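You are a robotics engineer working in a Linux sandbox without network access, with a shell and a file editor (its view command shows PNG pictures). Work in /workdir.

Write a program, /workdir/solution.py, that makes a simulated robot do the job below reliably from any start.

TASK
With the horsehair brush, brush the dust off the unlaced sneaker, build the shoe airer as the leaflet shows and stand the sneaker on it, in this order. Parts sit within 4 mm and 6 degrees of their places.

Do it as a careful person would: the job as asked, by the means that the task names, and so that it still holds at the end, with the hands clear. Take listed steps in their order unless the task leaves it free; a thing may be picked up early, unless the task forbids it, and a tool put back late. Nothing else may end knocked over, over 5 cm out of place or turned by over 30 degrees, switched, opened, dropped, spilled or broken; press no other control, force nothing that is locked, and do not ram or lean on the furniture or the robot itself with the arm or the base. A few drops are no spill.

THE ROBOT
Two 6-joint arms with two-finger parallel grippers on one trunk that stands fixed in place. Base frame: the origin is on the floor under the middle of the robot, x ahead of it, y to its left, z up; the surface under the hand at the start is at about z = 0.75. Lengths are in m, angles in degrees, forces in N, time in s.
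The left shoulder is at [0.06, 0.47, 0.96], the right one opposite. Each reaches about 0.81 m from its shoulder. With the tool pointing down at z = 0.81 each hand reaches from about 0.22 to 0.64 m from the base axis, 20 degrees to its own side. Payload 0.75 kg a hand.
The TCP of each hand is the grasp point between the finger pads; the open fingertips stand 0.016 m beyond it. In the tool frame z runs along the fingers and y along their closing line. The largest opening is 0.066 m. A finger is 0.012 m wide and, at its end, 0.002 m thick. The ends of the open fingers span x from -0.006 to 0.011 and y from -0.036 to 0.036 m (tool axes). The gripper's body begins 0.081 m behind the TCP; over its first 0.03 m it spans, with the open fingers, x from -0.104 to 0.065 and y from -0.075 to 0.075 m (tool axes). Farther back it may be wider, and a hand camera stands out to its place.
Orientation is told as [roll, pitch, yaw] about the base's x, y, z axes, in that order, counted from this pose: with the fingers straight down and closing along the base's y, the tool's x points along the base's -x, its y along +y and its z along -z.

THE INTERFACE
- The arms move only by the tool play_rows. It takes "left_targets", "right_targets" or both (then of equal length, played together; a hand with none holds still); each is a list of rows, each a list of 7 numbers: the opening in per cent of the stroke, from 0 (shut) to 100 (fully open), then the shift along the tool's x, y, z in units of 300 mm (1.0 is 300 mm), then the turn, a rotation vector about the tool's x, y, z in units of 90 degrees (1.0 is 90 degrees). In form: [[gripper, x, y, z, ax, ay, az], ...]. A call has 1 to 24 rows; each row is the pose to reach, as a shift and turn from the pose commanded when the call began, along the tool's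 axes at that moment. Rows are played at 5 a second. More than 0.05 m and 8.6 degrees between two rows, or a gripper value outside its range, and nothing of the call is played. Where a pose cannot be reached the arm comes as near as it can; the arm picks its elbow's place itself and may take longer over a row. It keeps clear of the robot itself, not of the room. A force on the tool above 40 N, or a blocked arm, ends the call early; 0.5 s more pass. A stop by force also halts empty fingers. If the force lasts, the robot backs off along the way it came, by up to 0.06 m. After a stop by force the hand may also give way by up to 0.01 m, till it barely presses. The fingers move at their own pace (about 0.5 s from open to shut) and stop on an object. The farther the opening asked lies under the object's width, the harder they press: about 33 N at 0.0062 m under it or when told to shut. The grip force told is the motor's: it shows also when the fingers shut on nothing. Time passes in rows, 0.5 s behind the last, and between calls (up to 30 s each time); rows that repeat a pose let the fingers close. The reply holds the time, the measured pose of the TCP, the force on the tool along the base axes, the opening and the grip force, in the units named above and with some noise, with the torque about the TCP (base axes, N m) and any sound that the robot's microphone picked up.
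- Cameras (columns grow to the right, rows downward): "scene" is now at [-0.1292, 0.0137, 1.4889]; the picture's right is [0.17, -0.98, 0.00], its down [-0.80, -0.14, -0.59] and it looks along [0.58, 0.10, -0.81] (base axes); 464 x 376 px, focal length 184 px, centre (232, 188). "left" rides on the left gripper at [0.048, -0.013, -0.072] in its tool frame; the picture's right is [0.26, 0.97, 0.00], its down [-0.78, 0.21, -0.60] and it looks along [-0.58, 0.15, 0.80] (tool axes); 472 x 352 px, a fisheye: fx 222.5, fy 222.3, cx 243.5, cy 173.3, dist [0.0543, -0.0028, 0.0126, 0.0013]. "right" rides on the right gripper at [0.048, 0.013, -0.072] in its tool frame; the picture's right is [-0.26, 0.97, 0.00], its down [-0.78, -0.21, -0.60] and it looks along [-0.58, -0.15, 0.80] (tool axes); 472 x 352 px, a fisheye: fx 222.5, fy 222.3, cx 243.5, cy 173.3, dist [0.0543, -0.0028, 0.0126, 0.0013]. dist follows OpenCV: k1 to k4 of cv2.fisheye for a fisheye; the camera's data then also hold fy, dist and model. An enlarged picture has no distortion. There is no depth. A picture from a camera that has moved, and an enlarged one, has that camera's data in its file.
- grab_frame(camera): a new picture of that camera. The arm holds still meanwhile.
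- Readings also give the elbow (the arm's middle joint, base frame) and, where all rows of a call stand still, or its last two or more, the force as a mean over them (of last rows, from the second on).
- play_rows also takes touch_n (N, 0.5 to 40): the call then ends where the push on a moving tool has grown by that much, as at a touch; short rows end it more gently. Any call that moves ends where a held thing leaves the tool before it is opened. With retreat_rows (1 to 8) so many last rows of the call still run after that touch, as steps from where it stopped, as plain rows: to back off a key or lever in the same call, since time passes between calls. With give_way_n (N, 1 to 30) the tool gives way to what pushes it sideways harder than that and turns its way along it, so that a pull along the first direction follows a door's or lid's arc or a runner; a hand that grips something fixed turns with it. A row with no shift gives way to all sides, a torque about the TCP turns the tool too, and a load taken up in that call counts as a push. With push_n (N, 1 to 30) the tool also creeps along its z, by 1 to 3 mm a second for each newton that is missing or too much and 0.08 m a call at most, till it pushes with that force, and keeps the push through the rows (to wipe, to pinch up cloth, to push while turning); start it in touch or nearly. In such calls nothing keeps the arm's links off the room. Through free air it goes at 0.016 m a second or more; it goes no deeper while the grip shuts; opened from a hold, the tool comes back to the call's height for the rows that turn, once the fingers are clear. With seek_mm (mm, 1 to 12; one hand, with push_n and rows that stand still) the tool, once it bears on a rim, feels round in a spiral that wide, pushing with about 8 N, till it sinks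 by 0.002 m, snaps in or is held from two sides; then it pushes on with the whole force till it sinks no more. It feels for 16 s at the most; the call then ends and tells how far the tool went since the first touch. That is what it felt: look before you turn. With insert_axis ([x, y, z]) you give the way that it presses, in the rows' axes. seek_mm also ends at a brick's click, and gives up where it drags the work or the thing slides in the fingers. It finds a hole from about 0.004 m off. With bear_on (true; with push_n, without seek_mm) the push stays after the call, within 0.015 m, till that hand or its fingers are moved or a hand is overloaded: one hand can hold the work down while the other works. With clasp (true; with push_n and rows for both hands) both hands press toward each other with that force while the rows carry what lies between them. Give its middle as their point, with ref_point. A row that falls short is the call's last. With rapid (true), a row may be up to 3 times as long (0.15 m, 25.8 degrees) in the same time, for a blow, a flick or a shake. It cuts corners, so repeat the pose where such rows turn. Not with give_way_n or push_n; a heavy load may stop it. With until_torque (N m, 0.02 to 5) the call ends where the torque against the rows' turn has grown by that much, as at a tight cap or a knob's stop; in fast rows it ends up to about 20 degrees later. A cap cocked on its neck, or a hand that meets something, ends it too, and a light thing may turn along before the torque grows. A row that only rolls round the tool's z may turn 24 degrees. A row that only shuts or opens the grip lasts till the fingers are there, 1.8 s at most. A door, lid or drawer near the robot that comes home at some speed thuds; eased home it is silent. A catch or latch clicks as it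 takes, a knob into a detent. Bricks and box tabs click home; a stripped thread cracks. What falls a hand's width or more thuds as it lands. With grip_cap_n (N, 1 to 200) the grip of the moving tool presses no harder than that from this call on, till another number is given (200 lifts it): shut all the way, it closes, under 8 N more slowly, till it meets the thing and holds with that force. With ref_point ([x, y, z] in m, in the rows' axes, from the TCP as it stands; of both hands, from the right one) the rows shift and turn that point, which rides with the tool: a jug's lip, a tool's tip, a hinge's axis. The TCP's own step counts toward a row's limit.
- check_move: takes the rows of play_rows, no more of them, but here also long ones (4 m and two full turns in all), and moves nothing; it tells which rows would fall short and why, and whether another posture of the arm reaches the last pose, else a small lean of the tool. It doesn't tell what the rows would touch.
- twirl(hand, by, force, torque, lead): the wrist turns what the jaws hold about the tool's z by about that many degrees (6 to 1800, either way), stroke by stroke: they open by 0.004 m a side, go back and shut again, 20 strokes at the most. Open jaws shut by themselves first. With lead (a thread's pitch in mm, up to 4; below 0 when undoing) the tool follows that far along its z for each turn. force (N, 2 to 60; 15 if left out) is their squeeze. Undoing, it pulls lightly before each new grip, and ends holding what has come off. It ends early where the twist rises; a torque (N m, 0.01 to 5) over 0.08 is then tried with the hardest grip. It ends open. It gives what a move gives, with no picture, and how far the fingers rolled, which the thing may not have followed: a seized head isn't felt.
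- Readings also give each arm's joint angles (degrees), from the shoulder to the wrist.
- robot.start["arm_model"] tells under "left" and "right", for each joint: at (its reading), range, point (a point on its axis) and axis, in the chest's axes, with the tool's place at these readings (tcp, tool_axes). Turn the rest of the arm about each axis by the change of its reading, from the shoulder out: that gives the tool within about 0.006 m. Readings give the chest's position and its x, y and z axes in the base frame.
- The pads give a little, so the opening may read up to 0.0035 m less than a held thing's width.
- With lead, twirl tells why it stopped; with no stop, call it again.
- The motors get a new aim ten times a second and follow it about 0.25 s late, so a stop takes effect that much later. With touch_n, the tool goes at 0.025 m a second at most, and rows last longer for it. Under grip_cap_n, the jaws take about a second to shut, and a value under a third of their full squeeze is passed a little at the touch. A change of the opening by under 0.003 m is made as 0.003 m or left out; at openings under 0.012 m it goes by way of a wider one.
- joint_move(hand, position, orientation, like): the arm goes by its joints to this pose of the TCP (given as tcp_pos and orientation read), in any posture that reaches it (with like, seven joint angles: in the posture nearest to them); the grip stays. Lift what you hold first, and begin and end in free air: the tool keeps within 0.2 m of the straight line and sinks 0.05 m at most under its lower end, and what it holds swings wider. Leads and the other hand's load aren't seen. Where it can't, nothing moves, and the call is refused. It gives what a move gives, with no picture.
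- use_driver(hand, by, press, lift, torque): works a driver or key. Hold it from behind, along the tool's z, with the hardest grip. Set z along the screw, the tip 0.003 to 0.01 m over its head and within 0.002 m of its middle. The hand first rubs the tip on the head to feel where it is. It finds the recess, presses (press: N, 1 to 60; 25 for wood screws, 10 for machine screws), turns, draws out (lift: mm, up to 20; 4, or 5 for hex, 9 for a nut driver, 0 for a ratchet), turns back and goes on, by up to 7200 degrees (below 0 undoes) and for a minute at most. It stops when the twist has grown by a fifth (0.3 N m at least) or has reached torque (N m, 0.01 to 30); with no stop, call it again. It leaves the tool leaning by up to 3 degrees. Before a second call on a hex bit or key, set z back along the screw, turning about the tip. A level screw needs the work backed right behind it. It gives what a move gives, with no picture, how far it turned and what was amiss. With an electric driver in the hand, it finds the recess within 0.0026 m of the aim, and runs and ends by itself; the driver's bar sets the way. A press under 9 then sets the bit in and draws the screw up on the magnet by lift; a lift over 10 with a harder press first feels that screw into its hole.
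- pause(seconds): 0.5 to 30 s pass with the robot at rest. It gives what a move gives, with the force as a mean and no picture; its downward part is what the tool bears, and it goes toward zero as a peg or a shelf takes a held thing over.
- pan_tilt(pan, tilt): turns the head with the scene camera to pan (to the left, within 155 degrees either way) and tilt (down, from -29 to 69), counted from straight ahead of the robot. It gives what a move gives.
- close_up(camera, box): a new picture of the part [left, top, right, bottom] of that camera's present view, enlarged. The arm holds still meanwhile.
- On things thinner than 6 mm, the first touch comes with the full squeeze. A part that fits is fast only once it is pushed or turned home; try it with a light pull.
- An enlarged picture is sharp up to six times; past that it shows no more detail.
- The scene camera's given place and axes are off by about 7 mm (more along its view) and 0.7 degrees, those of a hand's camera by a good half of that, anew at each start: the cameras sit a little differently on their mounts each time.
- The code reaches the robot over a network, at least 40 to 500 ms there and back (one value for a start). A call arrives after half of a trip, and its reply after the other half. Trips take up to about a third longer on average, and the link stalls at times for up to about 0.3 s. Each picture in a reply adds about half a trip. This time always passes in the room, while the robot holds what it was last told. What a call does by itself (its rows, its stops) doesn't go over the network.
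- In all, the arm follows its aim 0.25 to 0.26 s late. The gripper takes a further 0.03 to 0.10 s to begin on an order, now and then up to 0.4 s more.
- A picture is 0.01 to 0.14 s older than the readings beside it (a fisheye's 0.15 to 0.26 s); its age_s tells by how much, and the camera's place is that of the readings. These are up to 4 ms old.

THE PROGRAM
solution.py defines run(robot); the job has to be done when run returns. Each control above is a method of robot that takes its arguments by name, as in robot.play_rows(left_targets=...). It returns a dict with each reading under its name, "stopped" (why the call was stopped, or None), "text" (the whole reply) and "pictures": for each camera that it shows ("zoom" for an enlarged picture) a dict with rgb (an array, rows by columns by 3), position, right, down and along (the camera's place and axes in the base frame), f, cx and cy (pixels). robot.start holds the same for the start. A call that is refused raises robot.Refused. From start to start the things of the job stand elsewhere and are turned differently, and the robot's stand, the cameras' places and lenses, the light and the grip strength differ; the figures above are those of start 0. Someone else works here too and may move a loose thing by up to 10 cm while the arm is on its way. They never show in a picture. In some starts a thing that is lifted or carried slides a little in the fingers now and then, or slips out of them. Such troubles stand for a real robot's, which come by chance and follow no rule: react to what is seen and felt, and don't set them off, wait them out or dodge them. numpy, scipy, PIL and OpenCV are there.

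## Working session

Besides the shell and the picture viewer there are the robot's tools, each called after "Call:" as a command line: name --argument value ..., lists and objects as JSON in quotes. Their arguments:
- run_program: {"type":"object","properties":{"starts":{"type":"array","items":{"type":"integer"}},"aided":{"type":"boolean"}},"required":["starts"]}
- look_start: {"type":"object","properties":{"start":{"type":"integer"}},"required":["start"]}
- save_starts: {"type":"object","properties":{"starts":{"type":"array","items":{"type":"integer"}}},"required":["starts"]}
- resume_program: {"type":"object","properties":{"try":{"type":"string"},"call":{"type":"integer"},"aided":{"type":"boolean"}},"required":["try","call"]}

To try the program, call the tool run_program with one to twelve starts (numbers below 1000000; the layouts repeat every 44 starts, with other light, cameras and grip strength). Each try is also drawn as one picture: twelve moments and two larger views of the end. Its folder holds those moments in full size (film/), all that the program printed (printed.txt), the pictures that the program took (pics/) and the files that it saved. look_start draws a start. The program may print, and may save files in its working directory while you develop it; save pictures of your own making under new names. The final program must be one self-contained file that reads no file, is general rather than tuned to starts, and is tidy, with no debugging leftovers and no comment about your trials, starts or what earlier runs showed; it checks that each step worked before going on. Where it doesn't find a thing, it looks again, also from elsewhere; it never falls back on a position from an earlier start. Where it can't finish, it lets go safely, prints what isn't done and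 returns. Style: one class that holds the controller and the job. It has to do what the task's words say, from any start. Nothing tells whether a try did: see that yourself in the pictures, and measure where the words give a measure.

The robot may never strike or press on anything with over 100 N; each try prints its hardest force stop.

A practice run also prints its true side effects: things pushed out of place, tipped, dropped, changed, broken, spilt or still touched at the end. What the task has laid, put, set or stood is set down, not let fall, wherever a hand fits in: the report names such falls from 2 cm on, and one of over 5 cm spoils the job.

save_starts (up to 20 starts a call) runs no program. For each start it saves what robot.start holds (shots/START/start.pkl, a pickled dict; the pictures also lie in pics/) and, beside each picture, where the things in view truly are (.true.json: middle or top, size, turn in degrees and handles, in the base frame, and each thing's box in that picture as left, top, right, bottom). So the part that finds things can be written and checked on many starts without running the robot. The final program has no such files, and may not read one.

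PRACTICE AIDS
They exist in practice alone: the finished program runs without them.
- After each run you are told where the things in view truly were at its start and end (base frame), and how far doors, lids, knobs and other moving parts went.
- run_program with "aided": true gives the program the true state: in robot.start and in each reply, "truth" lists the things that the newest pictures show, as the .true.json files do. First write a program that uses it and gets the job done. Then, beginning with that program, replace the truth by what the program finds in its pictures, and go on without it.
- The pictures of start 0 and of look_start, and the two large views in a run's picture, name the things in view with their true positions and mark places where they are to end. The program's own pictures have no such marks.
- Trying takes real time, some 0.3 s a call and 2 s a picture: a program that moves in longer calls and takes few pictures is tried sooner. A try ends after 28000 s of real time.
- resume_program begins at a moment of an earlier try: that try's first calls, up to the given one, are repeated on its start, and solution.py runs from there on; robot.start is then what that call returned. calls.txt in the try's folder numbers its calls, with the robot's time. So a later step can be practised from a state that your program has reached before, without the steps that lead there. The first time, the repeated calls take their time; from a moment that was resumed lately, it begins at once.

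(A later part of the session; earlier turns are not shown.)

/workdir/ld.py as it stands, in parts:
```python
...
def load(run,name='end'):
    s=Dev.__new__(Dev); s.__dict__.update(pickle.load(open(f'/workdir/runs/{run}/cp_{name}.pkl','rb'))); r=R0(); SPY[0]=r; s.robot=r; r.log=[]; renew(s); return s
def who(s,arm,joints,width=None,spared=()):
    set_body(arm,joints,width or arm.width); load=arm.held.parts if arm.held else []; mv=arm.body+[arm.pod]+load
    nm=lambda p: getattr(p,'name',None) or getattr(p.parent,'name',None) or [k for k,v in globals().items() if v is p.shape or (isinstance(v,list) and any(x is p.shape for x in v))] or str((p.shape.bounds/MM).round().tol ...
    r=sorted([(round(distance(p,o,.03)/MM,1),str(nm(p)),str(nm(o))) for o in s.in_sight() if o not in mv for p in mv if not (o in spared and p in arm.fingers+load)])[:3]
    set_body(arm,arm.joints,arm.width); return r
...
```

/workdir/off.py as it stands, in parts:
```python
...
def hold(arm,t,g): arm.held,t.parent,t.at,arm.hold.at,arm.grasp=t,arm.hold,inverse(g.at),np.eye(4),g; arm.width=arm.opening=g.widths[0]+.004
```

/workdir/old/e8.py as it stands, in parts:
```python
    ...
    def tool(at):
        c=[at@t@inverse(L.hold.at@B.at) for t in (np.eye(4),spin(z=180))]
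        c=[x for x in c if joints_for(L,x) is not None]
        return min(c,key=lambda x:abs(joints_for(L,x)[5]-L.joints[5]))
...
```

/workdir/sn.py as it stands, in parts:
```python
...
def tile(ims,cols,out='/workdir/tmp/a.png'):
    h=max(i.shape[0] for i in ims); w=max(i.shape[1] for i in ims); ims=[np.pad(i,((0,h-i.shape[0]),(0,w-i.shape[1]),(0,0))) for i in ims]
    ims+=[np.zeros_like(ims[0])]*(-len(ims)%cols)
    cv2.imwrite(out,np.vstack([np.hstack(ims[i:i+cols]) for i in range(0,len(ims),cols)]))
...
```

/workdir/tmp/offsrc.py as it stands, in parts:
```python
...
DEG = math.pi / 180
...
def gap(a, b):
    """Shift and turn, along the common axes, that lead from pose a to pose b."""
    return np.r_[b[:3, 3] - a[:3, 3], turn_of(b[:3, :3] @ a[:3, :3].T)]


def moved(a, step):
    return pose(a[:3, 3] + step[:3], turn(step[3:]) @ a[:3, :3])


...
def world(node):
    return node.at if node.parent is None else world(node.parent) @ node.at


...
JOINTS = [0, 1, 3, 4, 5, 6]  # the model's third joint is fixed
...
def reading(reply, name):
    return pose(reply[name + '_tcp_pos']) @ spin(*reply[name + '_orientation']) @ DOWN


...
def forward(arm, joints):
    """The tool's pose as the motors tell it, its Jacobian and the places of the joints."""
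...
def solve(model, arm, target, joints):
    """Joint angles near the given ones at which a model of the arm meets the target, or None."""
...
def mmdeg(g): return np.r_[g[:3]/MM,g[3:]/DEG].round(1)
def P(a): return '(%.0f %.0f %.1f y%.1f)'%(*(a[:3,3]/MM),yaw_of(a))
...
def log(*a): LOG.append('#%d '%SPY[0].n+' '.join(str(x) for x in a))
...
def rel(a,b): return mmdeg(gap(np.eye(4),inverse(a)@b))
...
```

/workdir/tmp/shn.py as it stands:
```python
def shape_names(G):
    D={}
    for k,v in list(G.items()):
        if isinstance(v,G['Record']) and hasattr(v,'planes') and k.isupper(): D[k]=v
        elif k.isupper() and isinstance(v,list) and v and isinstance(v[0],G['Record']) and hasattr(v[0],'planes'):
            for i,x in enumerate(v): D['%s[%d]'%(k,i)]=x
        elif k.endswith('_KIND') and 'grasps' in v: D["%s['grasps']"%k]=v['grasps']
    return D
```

```bash
cd /workdir; grep -H -A4 'TROUBLE Run' runs/02[5-9]*/dev.txt runs/03[015]*/dev.txt | grep -v '  m \|CHECKPOINT\|RECOVER\|off place\|^--' | grep TROUBLE | sed 's/runs.//; s/.dev.txt//; s/TROUBLE RuntimeError//' | cut -c1-150; echo; grep -H 'FIND' runs/02[5-9]*/dev.txt runs/03[015]*/dev.txt | awk -F'[#: ]' '$3>30' | sed 's/runs.//; s/.dev.txt//' | tr '\n' ';'
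```

```text
025_start44:#84 ('no free way for the right hand') travel<pick<pick<carry<shelve<bring<install<build_airer t=178
025_start44:#97 ('no free way for the right hand') travel<pick<pick<carry<shelve<bring<install<build_airer t=178
025_start44:#110 ('no free way for the right hand') travel<pick<pick<carry<shelve<bring<install<build_airer t=178
025_start44:#123 ('no free way for the right hand') travel<pick<pick<carry<shelve<bring<install<build_airer t=178
025_start47:#79 ('no free way for the right hand') travel<pick<pick<carry<bring<install<build_airer t=163
025_start47:#92 ('no free way for the right hand') travel<pick<pick<carry<bring<install<build_airer t=163
025_start47:#105 ('no free way for the right hand') travel<pick<pick<carry<bring<install<build_airer t=163
025_start47:#118 ('no free way for the right hand') travel<pick<pick<carry<bring<install<build_airer t=163
025_start56:#82 ('the heel stop is not where it was') watch<pick<pick<carry<bring<install<build_airer t=176
025_start56:#100 ('the heel stop is not where it was') watch<pick<pick<carry<bring<install<build_airer t=200
025_start56:#118 ('the heel stop is not where it was') watch<pick<pick<carry<bring<install<build_airer t=224
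025_start56:#136 ('the heel stop is not where it was') watch<pick<pick<carry<bring<install<build_airer t=247
025_start63:#79 ('no free way for the right hand') travel<pick<pick<carry<shelve<bring<install<build_airer t=162
025_start63:#92 ('no free way for the right hand') travel<pick<pick<carry<shelve<bring<install<build_airer t=162
025_start63:#105 ('no free way for the right hand') travel<pick<pick<carry<shelve<bring<install<build_airer t=162
025_start63:#118 ('no free way for the right hand') travel<pick<pick<carry<shelve<bring<install<build_airer t=162
026_start100:#85 ("a pose is out of the left hand's reach") go<pick<pick<carry<bring<install<build_airer t=170
026_start100:#234 ('the sneaker is not where it was') watch<pick<pick<carry<bring<install<stand_sneaker t=415
026_start100:#324 ('the sneaker was not found') find<find<refresh<release<release<put<put<carry<bring<install<stand_sneaker t=650
026_start100:#799 ('the sneaker was not found') find<find<refresh<bring<install<stand_sneaker t=2334
026_start105:#155 ('the slat is not where it was') watch<pick<pick<carry<bring<install<build_airer t=346
026_start105:#171 ('the slat is not where it was') watch<pick<pick<carry<bring<install<build_airer t=370
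026_start105:#187 ('the slat is not where it was') watch<pick<pick<carry<bring<install<build_airer t=392
026_start105:#203 ('the slat is not where it was') watch<pick<pick<carry<bring<install<build_airer t=414
026_start88:#168 ('no hand can take the slat where it is to go') carry<shelve<bring<install<build_airer t=354
026_start88:#182 ('no hand can take the slat where it is to go') carry<shelve<bring<install<build_airer t=354
026_start88:#195 ('no hand can take the slat where it is to go') carry<shelve<bring<install<build_airer t=354
026_start88:#210 ('no hand can take the slat where it is to go') carry<shelve<bring<install<build_airer t=354
026_start91:#235 ('the slat does not go into its place') put<put<carry<bring<install<build_airer t=431
026_start91:#432 ('the side was not found') find<find<refresh<bring<install<build_airer t=1083
026_start91:#493 ('the side was not found') find<find<refresh<bring<install<build_airer t=1290
026_start91:#554 ('the side was not found') find<find<refresh<bring<install<build_airer t=1508
027_start136:#224 ('no hand can take the sneaker where it is to go') carry<brush_sneaker t=771
027_start136:#272 ('the brush is not where it was') watch<pick<pick<carry<bring<brush_sneaker t=857
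027_start136:#320 ('the brush does not reach a part of the sneaker') station<clean<brush_sneaker t=943
027_start138:#231 ('no hand can take the sneaker where it is to go') carry<brush_sneaker t=738
027_start138:#303 ('the brush does not reach a part of the sneaker') station<clean<clean<clean<brush_sneaker t=869
027_start138:#349 ('the sneaker is not where it was') watch<pick<pick<carry<bring<brush_sneaker t=960
027_start142:#53 ('the sneaker is not in the fingers') check_load<pick<pick<carry<bring<brush_sneaker t=134
027_start142:#108 ('the sneaker was not found') find<find<refresh<bring<brush_sneaker t=271
027_start142:#161 ('the sneaker was not found') find<find<refresh<bring<brush_sneaker t=383
027_start147:#71 ('no free way for the right hand') travel<rub<clean<clean<clean<brush_sneaker t=231
027_start147:#168 ('the brush has shifted in the fingers') watch_load<watch_load<clean<clean<clean<brush_sneaker t=491
027_start147:#203 ('the brush is not where it was') watch<pick<pick<carry<bring<brush_sneaker t=570
028_start133:#616 ("a pose is out of the right hand's reach") go<put<put<carry<bring<install<build_airer t=1814
028_start179:#125 ("a pose is out of the right hand's reach") go<rub<clean<clean<clean<brush_sneaker t=352
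028_start179:#406 ('the sneaker does not go into its place') put<put<carry<brush_sneaker t=1168
028_start179:#454 ('the sneaker is not where it was') watch<pick<pick<carry<bring<brush_sneaker t=1248
028_start179:#526 ('the brush has shifted in the fingers') watch_load<watch_load<rest_brush<rub<clean<clean<clean<brush_sneaker t=1421
028_start187:#47 ('the brush has shifted in the fingers') watch_load<watch_load<put<put<carry<bring<brush_sneaker t=91
028_start187:#183 ('no free way for the right hand') travel<rub<clean<clean<clean<brush_sneaker t=421
028_start187:#239 ('no free way for the right hand') travel<rub<clean<clean<clean<brush_sneaker t=530
028_start187:#382 ('the brush has shifted in the fingers') watch_load<watch_load<rest_brush<rub<clean<clean<clean<brush_sneaker t=945
028_start193:#48 ('the brush has shifted in the fingers') watch_load<watch_load<put<put<carry<bring<brush_sneaker t=92
028_start193:#75 ("a pose is out of the left hand's reach") go<pick<pick<carry<bring<brush_sneaker t=132
028_start193:#100 ('the brush has shifted in the fingers') watch_load<watch_load<put<put<carry<bring<brush_sneaker t=161
028_start193:#412 ('the brush does not reach a part of the sneaker') station<clean<brush_sneaker t=1107
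029_start223:#41 ('the brush is not where it was') watch<pick<pick<carry<bring<brush_sneaker t=95
029_start223:#364 ('the brush has shifted in the fingers') watch_load<watch_load<rest_brush<rub<rub<clean<clean<brush_sneaker t=1089
029_start223:#399 ('the brush is not where it was') watch<pick<pick<carry<bring<brush_sneaker t=1150
029_start223:#581 ('the brush or the sneaker has turned in the fingers') clean<clean<brush_sneaker t=1716
029_start229:#473 ('the brush has shifted in the fingers') watch_load<watch_load<put<put<carry<bring<return_brush t=1392
029_start229-#473 TROUBLE in recover RuntimeError('no free way for the right hand') travel<let_go<recover
029_start237:#46 ('the brush has shifted in the fingers') watch_load<watch_load<put<put<carry<bring<brush_sneaker t=104
029_start237:#73 ('the fingers met something beside the brush') pick<pick<carry<bring<brush_sneaker t=155
029_start237:#94 ('the fingers met something beside the brush') pick<pick<carry<bring<brush_sneaker t=183
029_start237:#167 ('the brush was not found') find<find<refresh<bring<brush_sneaker t=369
029_start237:#207 ('the brush was not found') find<find<refresh<bring<brush_sneaker t=456
030_start100:#39 ('the brush is not where it was') watch<pick<pick<carry<bring<brush_sneaker t=74
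030_start100:#464 ('the sneaker has shifted in the fingers') watch_load<watch_load<hues<hues<clean<clean<brush_sneaker t=1008
030_start100:#657 ('the side is not where it was') watch<pick<pick<carry<bring<install<build_airer t=1379
030_start100:#673 ('the side is not where it was') watch<pick<pick<carry<bring<install<build_airer t=1394
030_start100:#689 ('the side is not where it was') watch<pick<pick<carry<bring<install<build_airer t=1408
030_start107:#69 ('the sneaker is not where it was') watch<pick<pick<carry<bring<brush_sneaker t=133
030_start107:#116 ('the left hand was stopped') play<drive<travel<clean<clean<brush_sneaker t=205
030_start61:#443 ('the brush or the sneaker has turned in the fingers') clean<clean<brush_sneaker t=1082
030_start61:#824 ('the slat has shifted in the fingers') watch_load<watch_load<put<put<carry<bring<install<build_airer t=1818
030_start97:#256 ('the brush or the sneaker has turned in the fingers') clean<clean<brush_sneaker t=592
030_start97:#312 ('the left hand was stopped') play<drive<travel<clean<clean<brush_sneaker t=670
030_start97:#571 ('the brush or the sneaker has turned in the fingers') clean<clean<brush_sneaker t=1236
031_start20:#658 ('no hand can take the side where it is to go') carry<bring<install<build_airer t=1386
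031_start20:#671 ('no hand can take the side where it is to go') carry<bring<install<build_airer t=1386
031_start20:#684 ('no hand can take the side where it is to go') carry<bring<install<build_airer t=1386
031_start20:#697 ('no hand can take the side where it is to go') carry<bring<install<build_airer t=1386
031_start20:#710 ('no hand can take the side where it is to go') carry<bring<install<build_airer t=1386
031_start20:#723 ('no hand can take the side where it is to go') carry<bring<install<build_airer t=1386
031_start20:#736 ('no hand can take the side where it is to go') carry<bring<install<build_airer t=1386
031_start20:#749 ('no hand can take the side where it is to go') carry<bring<install<build_airer t=1386
031_start21:#320 ('the brush or the sneaker has slid in the fingers') clean<clean<brush_sneaker t=663
031_start21:#373 ('the right hand was stopped') play<drive<travel<rest_brush<brush_sneaker t=736
031_start21:#389 ('the brush is not where it was') watch<pick<pick<carry<bring<brush_sneaker t=754
031_start21:#407 ('the brush is not where it was') watch<pick<pick<carry<bring<brush_sneaker t=775
031_start21:#428 ('the brush is not where it was') watch<pick<pick<carry<bring<brush_sneaker t=799
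031_start21:#527 ('the brush was not found') find<find<refresh<bring<brush_sneaker t=1017
031_start21:#580 ('the brush was not found') find<find<refresh<bring<brush_sneaker t=1124
031_start21:#633 ('the brush was not found') find<find<refresh<bring<brush_sneaker t=1231
031_start22:#293 ('the brush or the sneaker has slid in the fingers') clean<clean<brush_sneaker t=680
031_start23:#815 ('the slat is not where it was') watch<pick<pick<carry<bring<install<build_airer t=1696
035_start24:#98 ('the left hand was stopped') play<drive<travel<clean<clean<brush_sneaker t=175
035_start24:#551 ('the brush or the sneaker has slid in the fingers') clean<clean<brush_sneaker t=1179
035_start25:#405 ('the brush or the sneaker has slid in the fingers') clean<clean<brush_sneaker t=889
035_start26:#46 ('no free way for the right hand') travel<park<calibrate_arm<prepare t=96
035_start26-#46 TROUBLE in recover RuntimeError('no free way for the right hand') travel<park<let_go<recover
035_start27:#126 ('the brush does not reach a part of the sneaker') station<station<clean<clean<brush_sneaker t=220
035_start27:#454 ('the brush does not reach a part of the sneaker') station<station<clean<clean<brush_sneaker t=886
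035_start27:#988 ('the slat is not where it was') watch<pick<pick<carry<bring<install<build_airer t=1882
035_start27:#1048 ('the slat has shifted in the fingers') watch_load<watch_load<put<put<carry<bring<install<build_airer t=1989
035_start27:#1203 ('the foot was not found') find<find<refresh<build_airer t=2814
035_start27:#1253 ('the foot was not found') find<find<refresh<build_airer t=2992

026_start100:#246 FIND sneaker;026_start100:#272 FIND sneaker;026_start100:#325 FIND foot;026_start100:#379 FIND side;026_start100:#432 FIND slat;026_start100:#485 FIND slat;026_start100:#538 FIND slat;026_start100:#591 FIND slat;026_start100:#644 FIND slat;026_start100:#697 FIND heel stop;026_start100:#747 FIND sneaker;026_start105:#149 FIND slat;026_start88:#179 FIND sneaker;026_start88:#206 FIND sneaker;026_start91:#266 FIND slat;026_start91:#270 FIND side;026_start91:#329 FIND slat;026_start91:#381 FIND side;026_start91:#442 FIND side;026_start91:#503 FIND side;027_start142:#87 FIND sneaker;027_start142:#140 FIND sneaker;027_start147:#187 FIND brush;028_start179:#479 FIND sneaker;028_start193:#109 FIND brush;029_start223:#600 FIND brush;029_start237:#85 FIND brush;029_start237:#107 FIND brush;029_start237:#137 FIND brush;029_start237:#177 FIND brush;030_start107:#94 FIND sneaker;030_start97:#347 FIND sneaker;031_start21:#34 FIND heel stop;031_start21:#35 FIND brush;031_start21:#36 FIND sneaker;031_start21:#384 FIND brush;031_start21:#441 FIND brush;031_start21:#484 FIND brush;031_start21:#537 FIND brush;031_start21:#590 FIND brush;031_start22:#976 FIND sneaker;031_start23:#824 FIND slat;035_start24:#102 FIND sneaker;035_start27:#990 FIND slat;035_start27:#1057 FIND slat;035_start27:#1063 FIND foot;035_start27:#1093 FIND side;035_start27:#1125 FIND side;035_start27:#1154 FIND slat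;035_start27:#1160 FIND heel stop;035_start27:#1168 FIND slat;035_start27:#1174 FIND foot;035_start27:#1210 FIND side;035_start27:#1224 FIND foot;035_start27:#1259 FIND side;035_start27:#1269 FIND side;
```

```bash
cd /workdir; cat mock.py; cat off.py; sed -n 60,93p src/c_parts.py; ls shots | head -3; python3 -c "
import json,glob
f=sorted(glob.glob('shots/*/pics/*scene*.true.json'))[0]
for t in json.load(open(f))['things'] if isinstance(json.load(open(f)),dict) else json.load(open(f)): print({k:v for k,v in t.items() if k!='box'})" | cut -c1-260
```

```text
# kinematic mock of the whole job: ./py mock.py layouts...
from off import *
import random
class Mock(ShoeCare):
    t=0; pics=0
    def drive(s,arm,path):
        s.t+=len(path)*.2+.8*(1+len(path)//24); arm.joints=path[-1]; set_body(arm,arm.joints,arm.width)
    def grip(s,arm,o,rows=3): s.t+=1.4; arm.opening=o; arm.width=o if o else s._w
    def settle(s,arm): s.t+=1
    def hand_view(s,arm): s.pics+=1; s.t+=.4
    def view_of(s,*a): s.pics+=1; s.t+=.4; return 1
    def measure(s,*a,**k): s.t+=.4; return True
    def hues(s,p): s.watch_load(s.arms[0]); p.n=getattr(p,'n',0)+1; return np.full(9,.03*(p.n>1))
    def pick(s,thing,way):
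        s._w=sum(way.grasp.widths)/2 if thing is not s.sneaker else .008; way.arm.width=way.grasp.gape; g=way.grasp.at
        s.out.append('%s:%s%.0f'%(thing.name[:5],way.arm.name[0].upper(),way.cost)+('/lean%.0f'%(turn_of(way.lean)[0]/DEG) if abs(way.lean[1,2])>.01 else '')); super().pick(thing,way)
    def put(s,arm,place):
        s.out.append('>%.0f,%.0f'%tuple((inverse(world(s.board))@world(place))[:2,3]/MM)); super().put(arm,place)
    def clean(s,p):
        super().clean(p); L=s.arms[0]
        if p.axes[2,2]>.35 and s.slip<22: s.slip+=4; L.hold.at=L.hold.at@L.held.at@shift(-.066,0,.075)@spin(y=4)@shift(.066,0,-.075)@inverse(L.held.at)
        if sum(q.side==p.side for q in s.dusty)==0: s.slip=0
def trial(k,steps,seed=None):
    s=world_of(k); s.__class__=Mock; s.out=[]; s.slip=0; t0=time.process_time()
    if seed is not None:
        r=np.random.default_rng(seed)
        for a in s.arms: a.errors[:6]=r.normal(size=6)*ERRORS[:6]; a.errors[-3:]=r.normal(size=3)*5*MM; put_arm(s,a,PARKED[a.name])
    have=[t for t in s.slats+[s.heel_stop] if t in s.known]
    for t,y in zip(s.slats+[s.heel_stop],(-.17,-.213,-.256,-.299,-.342,-.385)):
        if t not in s.known:
            for y in (-.385,-.342,-.299,-.256,-.213,-.17):
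                t.at=world(s.board)@shift(0,y)
                if all(distance(t,o,.02)>.01 for o in have): break
            s.known.append(t); have.append(t)
    for st in steps:
        t1=s.t
        try:
            if st=='quick_brush': s.dusty=[p for i,p in enumerate(s.patches) if i in (8,20)]; [setattr(p,'gain',1) for p in s.patches]; s.brush_sneaker()
            else: getattr(s,st)()
            s.out.append('[%.0fs]'%(s.t-t1))
        except RuntimeError as e:
            s.out.append('FAIL %s: %s'%(st,e)); s.out.append(' < '.join(f.name for f in traceback.extract_tb(e.__traceback__)[:0:-1])); pickle.dump({k:v for k,v in s.__dict__.items() if k!='robot'},open('/workdir/tmp/fail%d.pkl'%np.ravel(k)[0],'wb')); break
    print(k,' '.join(s.out),'cpu %.0f pics %d'%(time.process_time()-t0,s.pics),flush=True); return s
if __name__=='__main__':
    steps=[{'b':'brush_sneaker','q':'quick_brush','r':'return_brush','a':'build_airer','s':'stand_sneaker'}[c] for c in sys.argv[1]]
    for k in sys.argv[2:]:
        k=[int(x) for x in k.split(',')]; trial(k[0] if len(k)==1 else (k[0],k[1]*MM,k[2]*MM),steps,k[0])
# offline ShoeCare with things at their true places: s=world_of(layout)
import glob,json,pickle,sys,time,warnings; warnings.simplefilter("ignore")
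_src=''.join(open(f).read() for f in sorted(glob.glob('/workdir/src/[a-y]_*.py')))+open('/workdir/wrap.py').read()
open('/workdir/tmp/offsrc.py','w').write(_src); exec(compile(_src,'/workdir/tmp/offsrc.py','exec'))
class R0:
    n=0
def put_arm(s,arm,at):
    arm.joints=joints_for(arm,at); set_body(arm,arm.joints,arm.width)
def world_of(k):
    k,dx,dy=k if isinstance(k,tuple) else (k,0,0)
    r=R0(); r.start=pickle.load(open(f'/workdir/shots/{k}/start.pkl','rb')); SPY[0]=r; s=ShoeCare(r); T={}
    for f in sorted(glob.glob(f'/workdir/shots/{k}/pics/*.true.json'),key=lambda f:'scene' not in f):
        D={}
        for t in json.load(open(f))['things']: D.setdefault(t['name'],[]).append(t)
        for n,v in D.items():
            if len(v)>len(T.get(n,[])): T[n]=v
    for v in T.values():
        for t in v:
            if 'centre' in t: t['centre']=np.array(t['centre'])+(dx,dy,0)
    s.board.at=shift(*T['airer foot'][0]['centre'][:2],BOARD_TOP); s.known=[s.board,s.foot]+s.sides
    for t,x,y in zip(s.known[1:],(0,-.05,.05),(0,.275,.275)): t.parent,t.at=s.board,shift(x,y)
    s.head.at=shift(-.13,.01,1.49); s.room.append(frame(None,s.board,KEEP_OUT))
    for ts,n,o in ((s.slats,'airer slat',90),([s.heel_stop],'heel stop',90),([s.brush],'horsehair brush',0),([s.sneaker],'unlaced sneaker',0)):
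        for t,x in zip(ts,T.get(n,[])): t.at=shift(*x['centre'][:2],.756 if 'a' in n[:1] or n[:4]=='heel' else .75)@spin(z=x['yaw']+o); s.known.append(t)
    for a in s.arms: put_arm(s,a,PARKED[a.name])
    return s
def hold(arm,t,g): arm.held,t.parent,t.at,arm.hold.at,arm.grasp=t,arm.hold,inverse(g.at),np.eye(4),g; arm.width=arm.opening=g.widths[0]+.004
SLAT = make_shape([block((-71.8, 71.8), (-7.3, 7.3), (0, 14.85))], BEECH, 2 * MM, swell=(0, 0.04, 0))
HEEL_STOP = make_shape([block((-71.8, 71.8), (-7.3, 7.3), (0, 41.85))], WALNUT, 2 * MM,
                       glossy=True, swell=(0, 0.04, 0))
BOARD = make_shape([block((-117.5, 117.5), (-405, 405), (-6, 0))], PINE, 5 * MM)
CLEATS = make_shape([block((x + s * 5.2, x + s * 12.4), (y - 11.7, y + 11.7), (0, 12))
                     for x in (-50, 50) for y in (205, 345) for s in (-1, 1)], BEECH, 2 * MM)
BRUSH = [make_shape([block((-53.2, 53.2), (-19.5, 19.5), (23.5, 41.6))], (190, 123, 52), 3 * MM,
                    glossy=True, swell=0.01, rough=MM),
         make_shape([block((-51.5, 51.5), (-17.5, 17.5), (0, 23.5))], (48, 30, 18), 3 * MM,
                    swell=0.02, rough=MM)]
SNEAKER = sneaker_shapes()
# Room that the hands keep out of, seen from the board: the leaflet and the other shoe care things.
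KEEP_OUT = make_shape([wedge(((-100, 100), (-840, -413), -6), ((80, 100), (-840, -413), 262)),
                       block((155, 400), (-358, -202), (-6, 145)),
                       block((132, 160), (-330, -226), (-6, 105)),
                       block((135, 600), (-900, -530), (-6, 250)),
                       block((480, 700), (-530, 500), (-6, 250))], pitch=15 * MM)
PLATFORM = make_shape([block((-300, 177), (-600, 600), (770, 835))], pitch=10 * MM)
SHOULDERS = make_shape([block((0, 120), (y - 60, y + 60), (835, 1000)) for y in (-470, 470)], pitch=15 * MM)
TABLE = make_shape([block((-200, 1200), (-1000, 1000), (700, 750))], (148, 99, 74), 0.2)

FINGERS = [make_shape([wedge(((-0.9, 9.4), (0.3 * s, 1.4 * s), 17.9), ((-18, 19), (4.8 * s, 23.9 * s), -32)),
                       wedge(((-18, 19), (4.8 * s, 23.9 * s), -32), ((-26.4, 22), (7.3 * s, 20 * s), -55))],
                      (45, 45, 45), 1.5 * MM) for s in (1, -1)]
KNUCKLES = [make_shape([wedge(((-8, 22), (5 * s, 24 * s), -33), ((-20, 30), (6 * s, 27 * s), -48)),
                        block((-20, 30), (6 * s, 27 * s), (-82, -48))]) for s in (1, -1)]
PALM = make_shape([block((-30, 30), (-75, 75), (-112, -74)),
                   block((-104, -30), (-25, 25), (-135, -83)),
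                   block((-32, 32), (-32, 32), (-225, -112))])
CAMERA_POD = make_shape([block((30, 65), (-24, 24), (-92, -66))])
FOREARM = make_shape([block((-20, 130), (-40, 40), (-35, 35)),
                      block((130, 330), (-25, 25), (-25, 25))], pitch=20 * MM)


0
1
10
{'name': 'horsehair brush', 'centre': [0.508, -0.012, 0.771], 'size': [0.108, 0.04, 0.043], 'yaw': -95.0, 'tilt': 0, 'foot_top_z': [0.75, 0.793]}
{'name': 'unlaced sneaker', 'centre': [0.512, 0.236, 0.814], 'size': [0.267, 0.107, 0.128], 'yaw': -89.0, 'tilt': 0, 'foot_top_z': [0.75, 0.878]}
{'name': 'notched airer side', 'centre': [0.265, 0.36, 0.794], 'size': [0.25, 0.008, 0.076], 'yaw': -90.0, 'tilt': 0, 'foot_top_z': [0.756, 0.832]}
{'name': 'notched airer side', 'centre': [0.365, 0.36, 0.794], 'size': [0.25, 0.008, 0.076], 'yaw': -90.0, 'tilt': 0, 'foot_top_z': [0.756, 0.832]}
{'name': 'heel stop', 'centre': [0.392, -0.296, 0.777], 'size': [0.015, 0.144, 0.042], 'yaw': -89.0, 'tilt': 0, 'foot_top_z': [0.756, 0.798]}
{'name': 'airer slat', 'centre': [0.315, -0.257, 0.763], 'size': [0.015, 0.144, 0.015], 'yaw': -90.0, 'tilt': 0, 'foot_top_z': [0.756, 0.771]}
{'name': 'airer slat', 'centre': [0.416, -0.153, 0.763], 'size': [0.015, 0.144, 0.015], 'yaw': 174.0, 'tilt': 0, 'foot_top_z': [0.756, 0.771]}
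{'name': 'airer slat', 'centre': [0.303, -0.199, 0.763], 'size': [0.015, 0.144, 0.015], 'yaw': -75.0, 'tilt': 0, 'foot_top_z': [0.756, 0.771]}
{'name': 'airer slat', 'centre': [0.315, -0.128, 0.763], 'size': [0.015, 0.144, 0.015], 'yaw': -90.0, 'tilt': 0, 'foot_top_z': [0.756, 0.771]}
{'name': 'airer slat', 'centre': [0.315, -0.085, 0.763], 'size': [0.015, 0.144, 0.015], 'yaw': -90.0, 'tilt': 0, 'foot_top_z': [0.756, 0.771]}
{'name': 'airer foot', 'centre': [0.315, 0.085, 0.765], 'size': [0.27, 0.15, 0.018], 'yaw': -90.0, 'tilt': 0, 'foot_top_z': [0.756, 0.774]}
{'name': 'airer parts board', 'centre': [0.315, 0.085, 0.759], 'size': [0.81, 0.235, 0.018], 'yaw': -90.0, 'tilt': 0, 'foot_top_z': [0.75, 0.768]}
{'name': 'shoe stacker', 'centre': [0.591, -0.195, 0.824], 'size': [0.147, 0.235, 0.148], 'yaw': -92.0, 'tilt': 0, 'foot_top_z': [0.75, 0.898]}
{'name': 'laced sneaker', 'centre': [0.582, -0.193, 0.805], 'size': [0.267, 0.107, 0.11], 'yaw': 6.0, 'tilt': 0, 'foot_top_z': [0.75, 0.86]}
{'name': 'tin lid', 'centre': [0.53, -0.385, 0.767], 'size': [0.078, 0.077, 0.011], 'yaw': -80.0, 'tilt': 0, 'foot_top_z': [0.761, 0.772]}
{'name': 'small spray bottle trigger', 'centre': [0.475, -0.515, 0.93], 'handles': [[0.468, -0.517, 0.925]], 'moves': 'turns', 'axis': [0.17, -0.98, 0.0], 'pivot': [0.479, -0.515, 0.953], 'now': -0.0, 'shut_open': [0.0, 20.0]}
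```

```bash
cd /workdir; awk -F'[# ]' '$2>=1030 && $2<=1058' runs/035_start27/dev.txt | cut -c1-230 | awk '!/BAD/ || n++<4'; cat > /tmp/a.py <<'E'
from sn import *
log_=pickle.load(open('/workdir/runs/035_start27/log.pkl','rb'))
for i in range(1030,1050):
    n,kw,r=log_[i]
    if 'left_tcp_pos' in r: print(i,n,len(kw.get('left_targets',[])),r['clock'],np.array(r['left_tcp_pos'])*1000,r['left_orientation'],r['left_force'],r['left_gripper_width'],[l for l in r['text'].split('\n') if 'sound' in l.lower() or 'hear' in l.lower()])
    else: print(i,n)
ims=[]
for i in (1033,1037,1040,1047):
    for p in log_[i][2]['pictures'].values(): ims.append(cv2.resize(np.asarray(p['rgb'])[:,:,::-1],(708,528)))
tile(ims,2)
E
./py /tmp/a.py
```

```text
#1033  m slat OK 85/95 s0.89 (316 215 806.4 y1.0)   slat[0.1 0.2 0.  0.  0.  0.1] 0.2s
#1033 RELEASED slat off [0.1 0.2 0.  0.  0.  0.1] misplaced [0.1 0.4 0. ]  t=1969
#1034  m slat OK 81/81 s1.00 (318 -63 756.0 y0.6)   slat[-0. -0.  0.  0.  0.  0.] 0.1s
#1034 PICK slat left cost 2.7 grasp [-9.  0. 21.  0.  0.  0.] lean -10 t=1969
#1038  m slat OK 84/87 s0.94 (318 -63 756.0 y0.6)  tool[ 1.1 -0.6  0.1  0.   0.2 -0.2] slat[ 0.5 -0.2 -0.   0.  -0.  -0. ] 0.2s
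#1041  m slat OK 93/97 s0.90 (318 -63 756.0 y0.6)  tool[-0.1 -0.  -0.1 -0.1  0.2 -0.1] slat[-0.   0.1 -0.   0.  -0.  -0. ] 0.2s
#1044  picked w=14.1
#1044 PUT slat left (0 -22 56.5 y0.2)
#1048  m slat BAD 73/166 86/619 s0.58 (316 168 856.7 y0.7)  tool[0. 0. 0. 0. 0. 0.] [0. 0. 0. 0. 0. 0.] foot[0. 0. 0. 0. 0. 0.] 0.7s
#1048  m slat BAD 144/166 112/681 s0.25 (316 168 856.7 y0.7)  tool[0. 0. 0. 0. 0. 0.] [0. 0. 0. 0. 0. 0.] foot[0. 0. 0. 0. 0. 0.] 1.2s
#1048  m slat BAD 111/146 102/658 s0.41 (308 168 855.0 y0.5)  tool[0. 0. 0. 0. 0. 0.] [0. 0. 0. 0. 0. 0.] foot[0. 0. 0. 0. 0. 0.] 0.8s
#1048  m slat BAD 140/169 114/681 s0.19 (322 168 860.8 y1.0)  tool[0. 0. 0. 0. 0. 0.] [0. 0. 0. 0. 0. 0.] foot[0. 0. 0. 0. 0. 0.] 0.8s
#1048 TROUBLE RuntimeError('the slat has shifted in the fingers') watch_load<watch_load<put<put<carry<bring<install<build_airer t=1989
#1048 CHECKPOINT t4
#1048 RECOVER
#1048 PUT slat left (0 -66 62.6 y0.2)
#1057 FIND slat
1030 play_rows 3 1963.4 [315.5 209.4 823.3] [-0.6, -9.1, 3.7] [-0.3, -0.2, 3.3] 0.0266 []
1031 play_rows 5 1964.9 [316.7 208.9 857. ] [-0.6, -9.3, 3.8] [-0.6, 0.5, -5.2] 0.0266 []
1032 play_rows 17 1969.0 [ 289.7  651.3 1070.7] [-2.6, 1.6, 41.2] [-4.6, -2.6, -3.6] 0.0266 []
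1033 close_up
1034 close_up
1035 play_rows 24 1975.3 [303.3 -68.7 862.1] [-10.6, -0.3, 2.2] [0.9, -1.5, 2.3] 0.0266 []
1036 play_rows 1 1976.1 [303.8 -69.2 831.6] [-10.7, -0.3, 2.1] [1.3, -1.8, 2.9] 0.0266 []
1037 pause 0 1977.2 [303.8 -69.3 831.1] [-10.7, -0.3, 2.1] [1.4, -2.2, 2.3] 0.0266 []
1038 grab_frame
1039 play_rows 5 1979.0 [308.  -61.1 794.8] [-10.2, 1.1, 3.0] [0.5, -2.3, 3.7] 0.0266 []
1040 pause 0 1980.2 [307.9 -60.9 794.3] [-10.1, 1.1, 3.0] [1.5, -0.2, 2.9] 0.0266 []
1041 grab_frame
1042 play_rows 6 1982.2 [306.9 -65.5 772.9] [-9.2, 0.9, 2.7] [-5.7, 10.3, 2.8] 0.0266 []
1043 play_rows 2 1983.4 [307.6 -66.8 772.9] [-9.5, 0.7, 2.7] [0.0, 1.3, 2.0] 0.0141 []
1044 play_rows 5 1984.9 [305.8 -64.6 798. ] [-8.7, 1.1, 2.8] [0.2, -0.5, -4.1] 0.0141 []
1045 play_rows 13 1988.3 [306.6 161.5 874.6] [-0.9, 0.7, 3.3] [2.1, -2.0, 2.3] 0.0137 []
1046 pause 0 1989.3 [306.2 161.6 874. ] [-0.7, 0.6, 3.2] [-0.2, 2.0, 1.6] 0.0137 []
1047 grab_frame
1048 close_up
1049 play_rows 5 2005.2 [304.1 122.  884.6] [0.2, 0.6, 3.1] [-4.2, 5.8, -0.2] 0.0137 []
```

View /workdir/tmp/a.png

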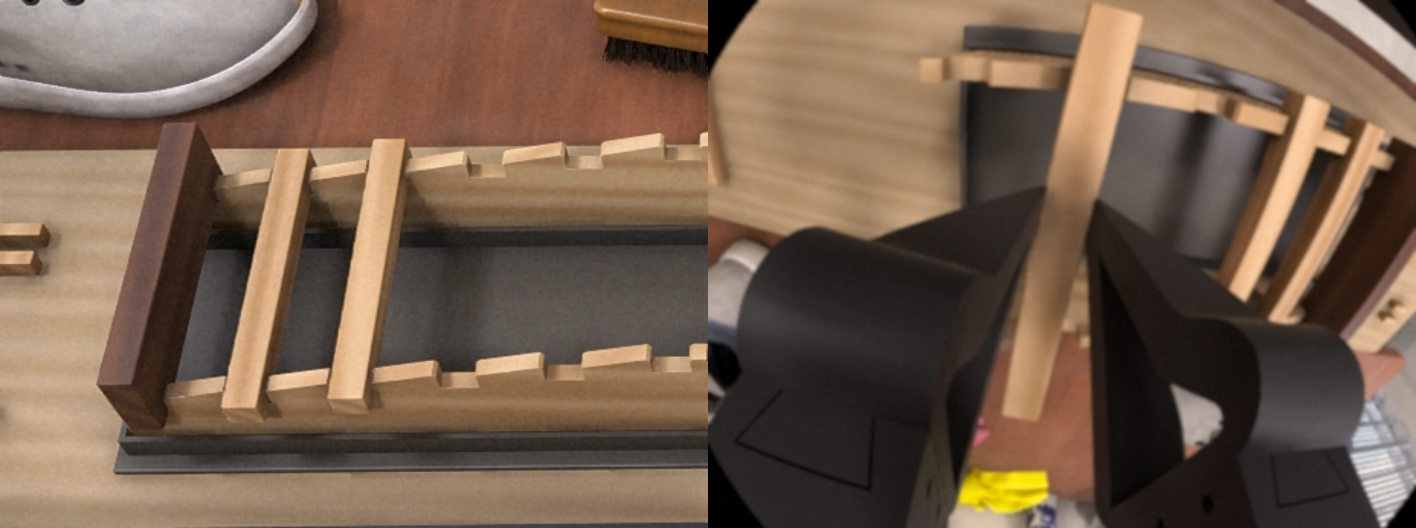

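```bash
cd /workdir; cat > /tmp/a.py <<'E'
from sn import *
log_=pickle.load(open('/workdir/runs/035_start27/log.pkl','rb'))
s=load('035_start27','t4'); a=s.arms[0]
# commanded path of call 1045
q0=np.array(log_[1044][2]['left_joint angles'])[JOINTS]*DEG
t0=reading(log_[1044][2],'left')
for row in log_[1045][1]['left_targets']:
    t=t0@moved(np.eye(4),np.r_[np.array(row[1:4])*.3,np.array(row[4:])*90*DEG]); q=solve(forward,a,t,q0); q0=q
    print(P(t),who(s,a,q)[:2])
ims=[cv2.imread(glob.glob('/workdir/runs/035_start27/m%04d_*.jpg'%i)[0]) for i in (1038,1041)]
tile(ims,2)
E
./py /tmp/a.py
```

```text
(306 -65 824.8 y-177.3) [(30.0, "['CAMERA_POD']", "['FINGERS']"), (30.0, "['CAMERA_POD']", "['FINGERS']")]
(305 -65 851.5 y-177.4) [(30.0, "['CAMERA_POD']", "['FINGERS']"), (30.0, "['CAMERA_POD']", "['FINGERS']")]
(305 -66 878.2 y-177.5) [(30.0, "['CAMERA_POD']", "['FINGERS']"), (30.0, "['CAMERA_POD']", "['FINGERS']")]
(307 -38 874.1 y-177.3) [(30.0, "['CAMERA_POD']", "['FINGERS']"), (30.0, "['CAMERA_POD']", "['FINGERS']")]
(307 -12 873.8 y-177.1) [(30.0, "['CAMERA_POD']", "['FINGERS']"), (30.0, "['CAMERA_POD']", "['FINGERS']")]
(307 14 873.6 y-177.0) [(30.0, "['CAMERA_POD']", "['FINGERS']"), (30.0, "['CAMERA_POD']", "['FINGERS']")]
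(306 39 873.5 y-176.9) [(np.float64(17.4), 'slat', 'side'), (np.float64(17.6), 'slat', 'side')]
(306 65 873.4 y-176.8) [(np.float64(18.6), 'slat', 'side'), (np.float64(18.9), 'slat', 'side')]
(306 91 873.4 y-176.7) [(np.float64(19.7), 'slat', 'side'), (np.float64(19.9), 'slat', 'side')]
(306 117 873.5 y-176.7) [(np.float64(22.6), 'slat', 'side'), (np.float64(22.8), 'slat', 'side')]
(306 142 873.6 y-176.6) [(np.float64(25.4), 'slat', 'side'), (np.float64(25.5), 'slat', 'side')]
(306 168 873.8 y-176.5) [(np.float64(28.1), 'slat', 'side'), (np.float64(28.3), 'slat', 'side')]
(304 170 860.8 y-176.5) [(np.float64(15.8), 'slat', 'side'), (np.float64(17.4), 'slat', 'side')]
```

View /workdir/tmp/a.png

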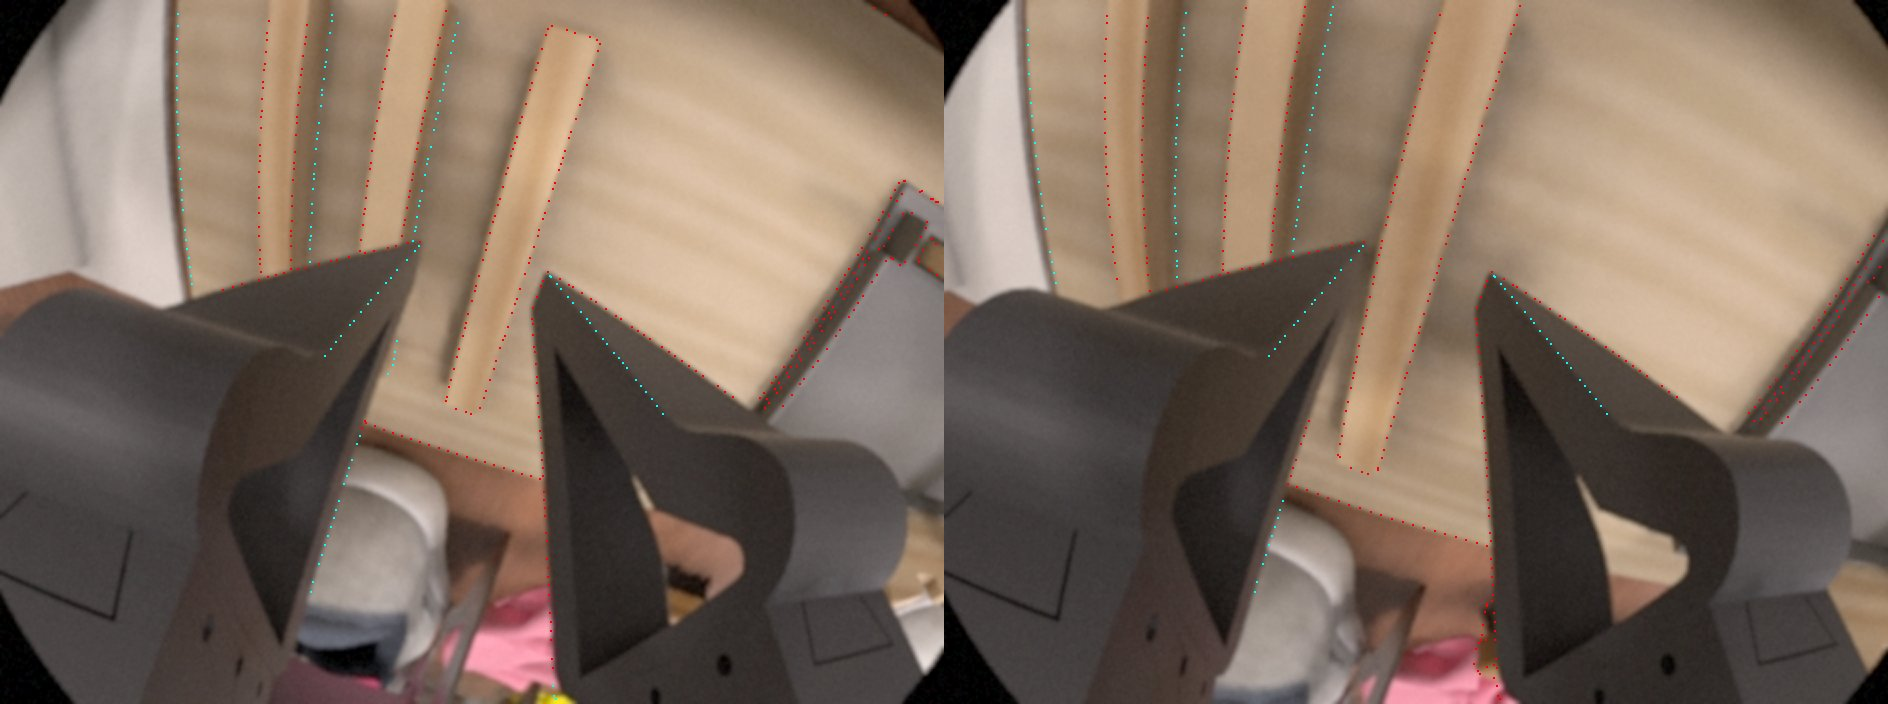

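```bash
cd /workdir; grep -v 'off place' runs/031_start23/dev.txt | awk -F'[# ]' '($2>=810 && $2<=826) || $2==22' | cut -c1-200; grep -v 'off place' runs/035_start27/dev.txt | awk -F'[# ]' '($2>=984 && $2<=996)' | cut -c1-200; cat > /tmp/a.py <<'E'
from sn import *
log_=pickle.load(open('/workdir/runs/035_start27/log.pkl','rb'))
print(log_[1045][2]['text']); print(np.array(log_[1045][1]['left_targets']).round(3)); print(log_[1044][2]['text'])
s=load('035_start27','t4'); a=s.arms[0]
print(rel(np.eye(4),a.hold.at),mmdeg(gap(forward(a,a.joints)[0],a.tool.at)),P(world(a.held)), [P(world(t)) for t in s.sides])
E
./py /tmp/a.py
```

```text
#22 FOUND (312 -234 756.0 y-0.7) (311 -363 756.0 y-0.7) (312 -277 756.0 y-0.8) (313 -191 756.0 y-0.6) (311 -320 756.0 y-0.7)
#22 FIND heel stop
#811  m slat OK 75/75 s1.00 (316 -42 812.5 y-0.8)   slat[1.7 0.4 0.  0.  0.  0.2] 0.3s
#811 RELEASED slat off [1.7 0.4 0.  0.  0.  0.2] misplaced [1.7 0.7 0. ]  t=1690
#812  m slat OK 71/72 s0.93 (311 -320 756.0 y-0.7)   slat[ 0.  0.  0.  0.  0. -0.] 0.1s
#812 PICK slat right cost 1.8 grasp [ 4.  0. 21.  0.  0.  0.] lean 0 t=1690
#815  m slat BAD 0/86 s0.03 (311 -320 756.0 y-0.7)  tool[0. 0. 0. 0. 0. 0.] slat[0. 0. 0. 0. 0. 0.] 0.1s
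#815  m slat BAD 17/88 s0.16 (311 -320 756.0 y-0.7)  tool[0. 0. 0. 0. 0. 0.] slat[0. 0. 0. 0. 0. 0.] 0.1s
#815 TROUBLE RuntimeError('the slat is not where it was') watch<pick<pick<carry<bring<install<build_airer t=1696
#815 CHECKPOINT t1
#815 RECOVER
#817  m foot OK 565/647 s0.85 (315 -21 756.0 y-0.7)   foot[-0.1 -0.   0.   0.   0.   0. ] 0.2s
#818  m side OK 138/162 s0.69 (257 -20 760.0 y-0.6)   side[-0.  -0.1  0.   0.   0.  -0.1] 0.2s
#819  m side OK 104/145 s0.56 (374 -22 760.0 y-0.6)   side[ 0.   0.2  0.   0.   0.  -0.1] 0.2s
#820  m slat OK 72/72 s1.00 (316 2 806.4 y-0.8)   slat[ 0.3  0.1  0.   0.   0.  -0. ] 0.2s
#821  m slat OK 70/72 s0.92 (311 -363 756.0 y-0.7)   slat[ 0.1 -0.   0.   0.   0.  -0. ] 0.0s
#822  m slat OK 74/74 s1.00 (316 -42 812.5 y-0.8)   slat[0.1 0.1 0.  0.  0.  0. ] 0.2s
#823  m slat OK 76/76 s1.00 (317 46 800.4 y-0.9)   slat[0.2 0.2 0.  0.  0.  0.1] 0.2s
#824  m slat BAD 0/72 s0.03 (311 -320 756.0 y-0.7)   slat[0. 0. 0. 0. 0. 0.] 0.0s
#824  m slat BAD 30/72 s0.26 (311 -320 756.0 y-0.7)   slat[0. 0. 0. 0. 0. 0.] 0.1s
#824 FIND slat
#825 FOUND (334 -263 756.0 y6.3)
#826  m heel stop OK 78/80 s0.97 (317 90 794.3 y-0.7)   heel stop[0.4 0.1 0.  0.  0.  0. ] 0.2s
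#984  m slat OK 95/98 s0.97 (314 259 800.4 y0.9)   slat[-0.5  0.5  0.   0.   0.   0.2] 0.3s
#984 RELEASED slat off [-0.5  0.5  0.   0.   0.   0.2] misplaced [0.5 0.8 0. ]  t=1874
#985  m slat OK 81/81 s1.00 (317 -20 756.0 y0.7)   slat[ 0.1 -0.1  0.   0.   0.   0. ] 0.2s
#985 PICK slat left cost 2.0 grasp [ 4.  0. 21.  0.  0.  0.] lean 0 t=1874
#988  m slat BAD 0/82 s0.03 (317 -20 756.0 y0.7)  tool[0. 0. 0. 0. 0. 0.] slat[0. 0. 0. 0. 0. 0.] 0.2s
#988  m slat BAD 27/79 s0.31 (317 -20 756.0 y0.7)  tool[0. 0. 0. 0. 0. 0.] slat[0. 0. 0. 0. 0. 0.] 0.3s
#988  m slat BAD 30/86 s0.32 (317 -20 756.0 y0.7)  tool[0. 0. 0. 0. 0. 0.] slat[0. 0. 0. 0. 0. 0.] 0.3s
#988 TROUBLE RuntimeError('the slat is not where it was') watch<pick<pick<carry<bring<install<build_airer t=1882
#988 CHECKPOINT t3
#988 RECOVER
#990 FIND slat
#994  m board OK 95/95 s0.82 (315 193 756.0 y0.7)  tool[ 1.3 -0.4 -0.1 -0.1 -0.2  0.1] 0.2s
#995 FOUND (360 13 756.0 y0.1)up[0. 0. 1.] 40s
#996  m foot OK 584/623 s0.90 (315 193 756.0 y0.7)   foot[-0.1 -0.1  0.   0.   0.   0. ] 0.3s
clock: 1988.3
left_tcp_pos: [0.3066, 0.1615, 0.8746]
left_orientation: [-0.9, 0.7, 3.3]
left_force: [2.1, -2.0, 2.3]
left_torque: [0.09, 0.12, -0.01]
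left_gripper_width: 0.0137
left_finger_force: 33.3
left_joint angles: [50.8, 15.8, 0.0, 106.0, 1.3, 57.9, 53.4]
left_elbow: [0.148, 0.3621, 1.2321]
right_tcp_pos: [0.3242, -0.5662, 1.1203]
right_orientation: [-0.9, 0.6, -40.8]
right_force: [0.2, 0.4, -1.1]
right_torque: [0.0, 0.02, -0.01]
right_gripper_width: 0.0659
right_finger_force: 0.0
right_joint angles: [-19.6, -13.2, 0.0, 92.8, -0.6, 101.3, 21.0]
right_elbow: [0.05, -0.466, 1.2661]
left joints allow a turn about the tool's z of: [230.0, -120.0]
chest position: [-0.0, -0.0, 0.96]
chest axes: [[1.0, 0.0, 0.0], [0.0, 1.0, 0.0], [0.0, 0.0, 1.0]]
head pan, tilt: [0.0, 55.0]
[[ 0.    0.   -0.01 -0.09  0.    0.    0.  ]
 [ 0.    0.01 -0.03 -0.18  0.    0.    0.  ]
 [ 0.    0.01 -0.04 -0.26  0.    0.    0.  ]
 [ 0.   -0.    0.05 -0.26 -0.01  0.    0.  ]
 [ 0.   -0.01  0.14 -0.28 -0.03 -0.   -0.  ]
 [ 0.   -0.01  0.22 -0.29 -0.04 -0.   -0.  ]
 [ 0.   -0.01  0.3  -0.3  -0.05 -0.   -0.  ]
 [ 0.   -0.02  0.39 -0.31 -0.06 -0.   -0.  ]
 [ 0.   -0.02  0.47 -0.33 -0.07 -0.   -0.01]
 [ 0.   -0.03  0.56 -0.34 -0.08 -0.   -0.01]
 [ 0.   -0.03  0.64 -0.35 -0.1  -0.01 -0.01]
 [ 0.   -0.03  0.73 -0.37 -0.11 -0.01 -0.01]
 [ 0.   -0.03  0.74 -0.33 -0.12  0.   -0.01]]
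clock: 1984.9
left_tcp_pos: [0.3058, -0.0646, 0.798]
left_orientation: [-8.7, 1.1, 2.8]
left_force: [0.2, -0.5, -4.1]
left_torque: [-0.2, -0.04, 0.02]
left_gripper_width: 0.0141
left_finger_force: 33.1
left_joint angles: [63.8, 53.7, 0.0, 54.6, 5.0, 64.2, 64.8]
left_elbow: [0.182, 0.2223, 1.0902]
right_tcp_pos: [0.3242, -0.5662, 1.1203]
right_orientation: [-0.9, 0.6, -40.8]
right_force: [0.1, 0.1, 0.3]
right_torque: [0.01, 0.01, -0.03]
right_gripper_width: 0.0659
right_finger_force: 0.2
right_joint angles: [-19.6, -13.2, 0.0, 92.8, -0.6, 101.3, 21.0]
right_elbow: [0.05, -0.466, 1.2661]
left joints allow a turn about the tool's z of: [240.0, -110.0]
chest position: [-0.0, -0.0, 0.96]
chest axes: [[1.0, 0.0, 0.0], [0.0, 1.0, 0.0], [0.0, 0.0, 1.0]]
head pan, tilt: [0.0, 55.0]
[ 0.3  0.  -0.7  0.   0.1  0. ] [ 0.7  6.7  3.3  0.1 -0.7 -2.5] (316 168 856.7 y0.7) ['(258 192 760.0 y0.7)', '(374 194 760.0 y0.8)']
```

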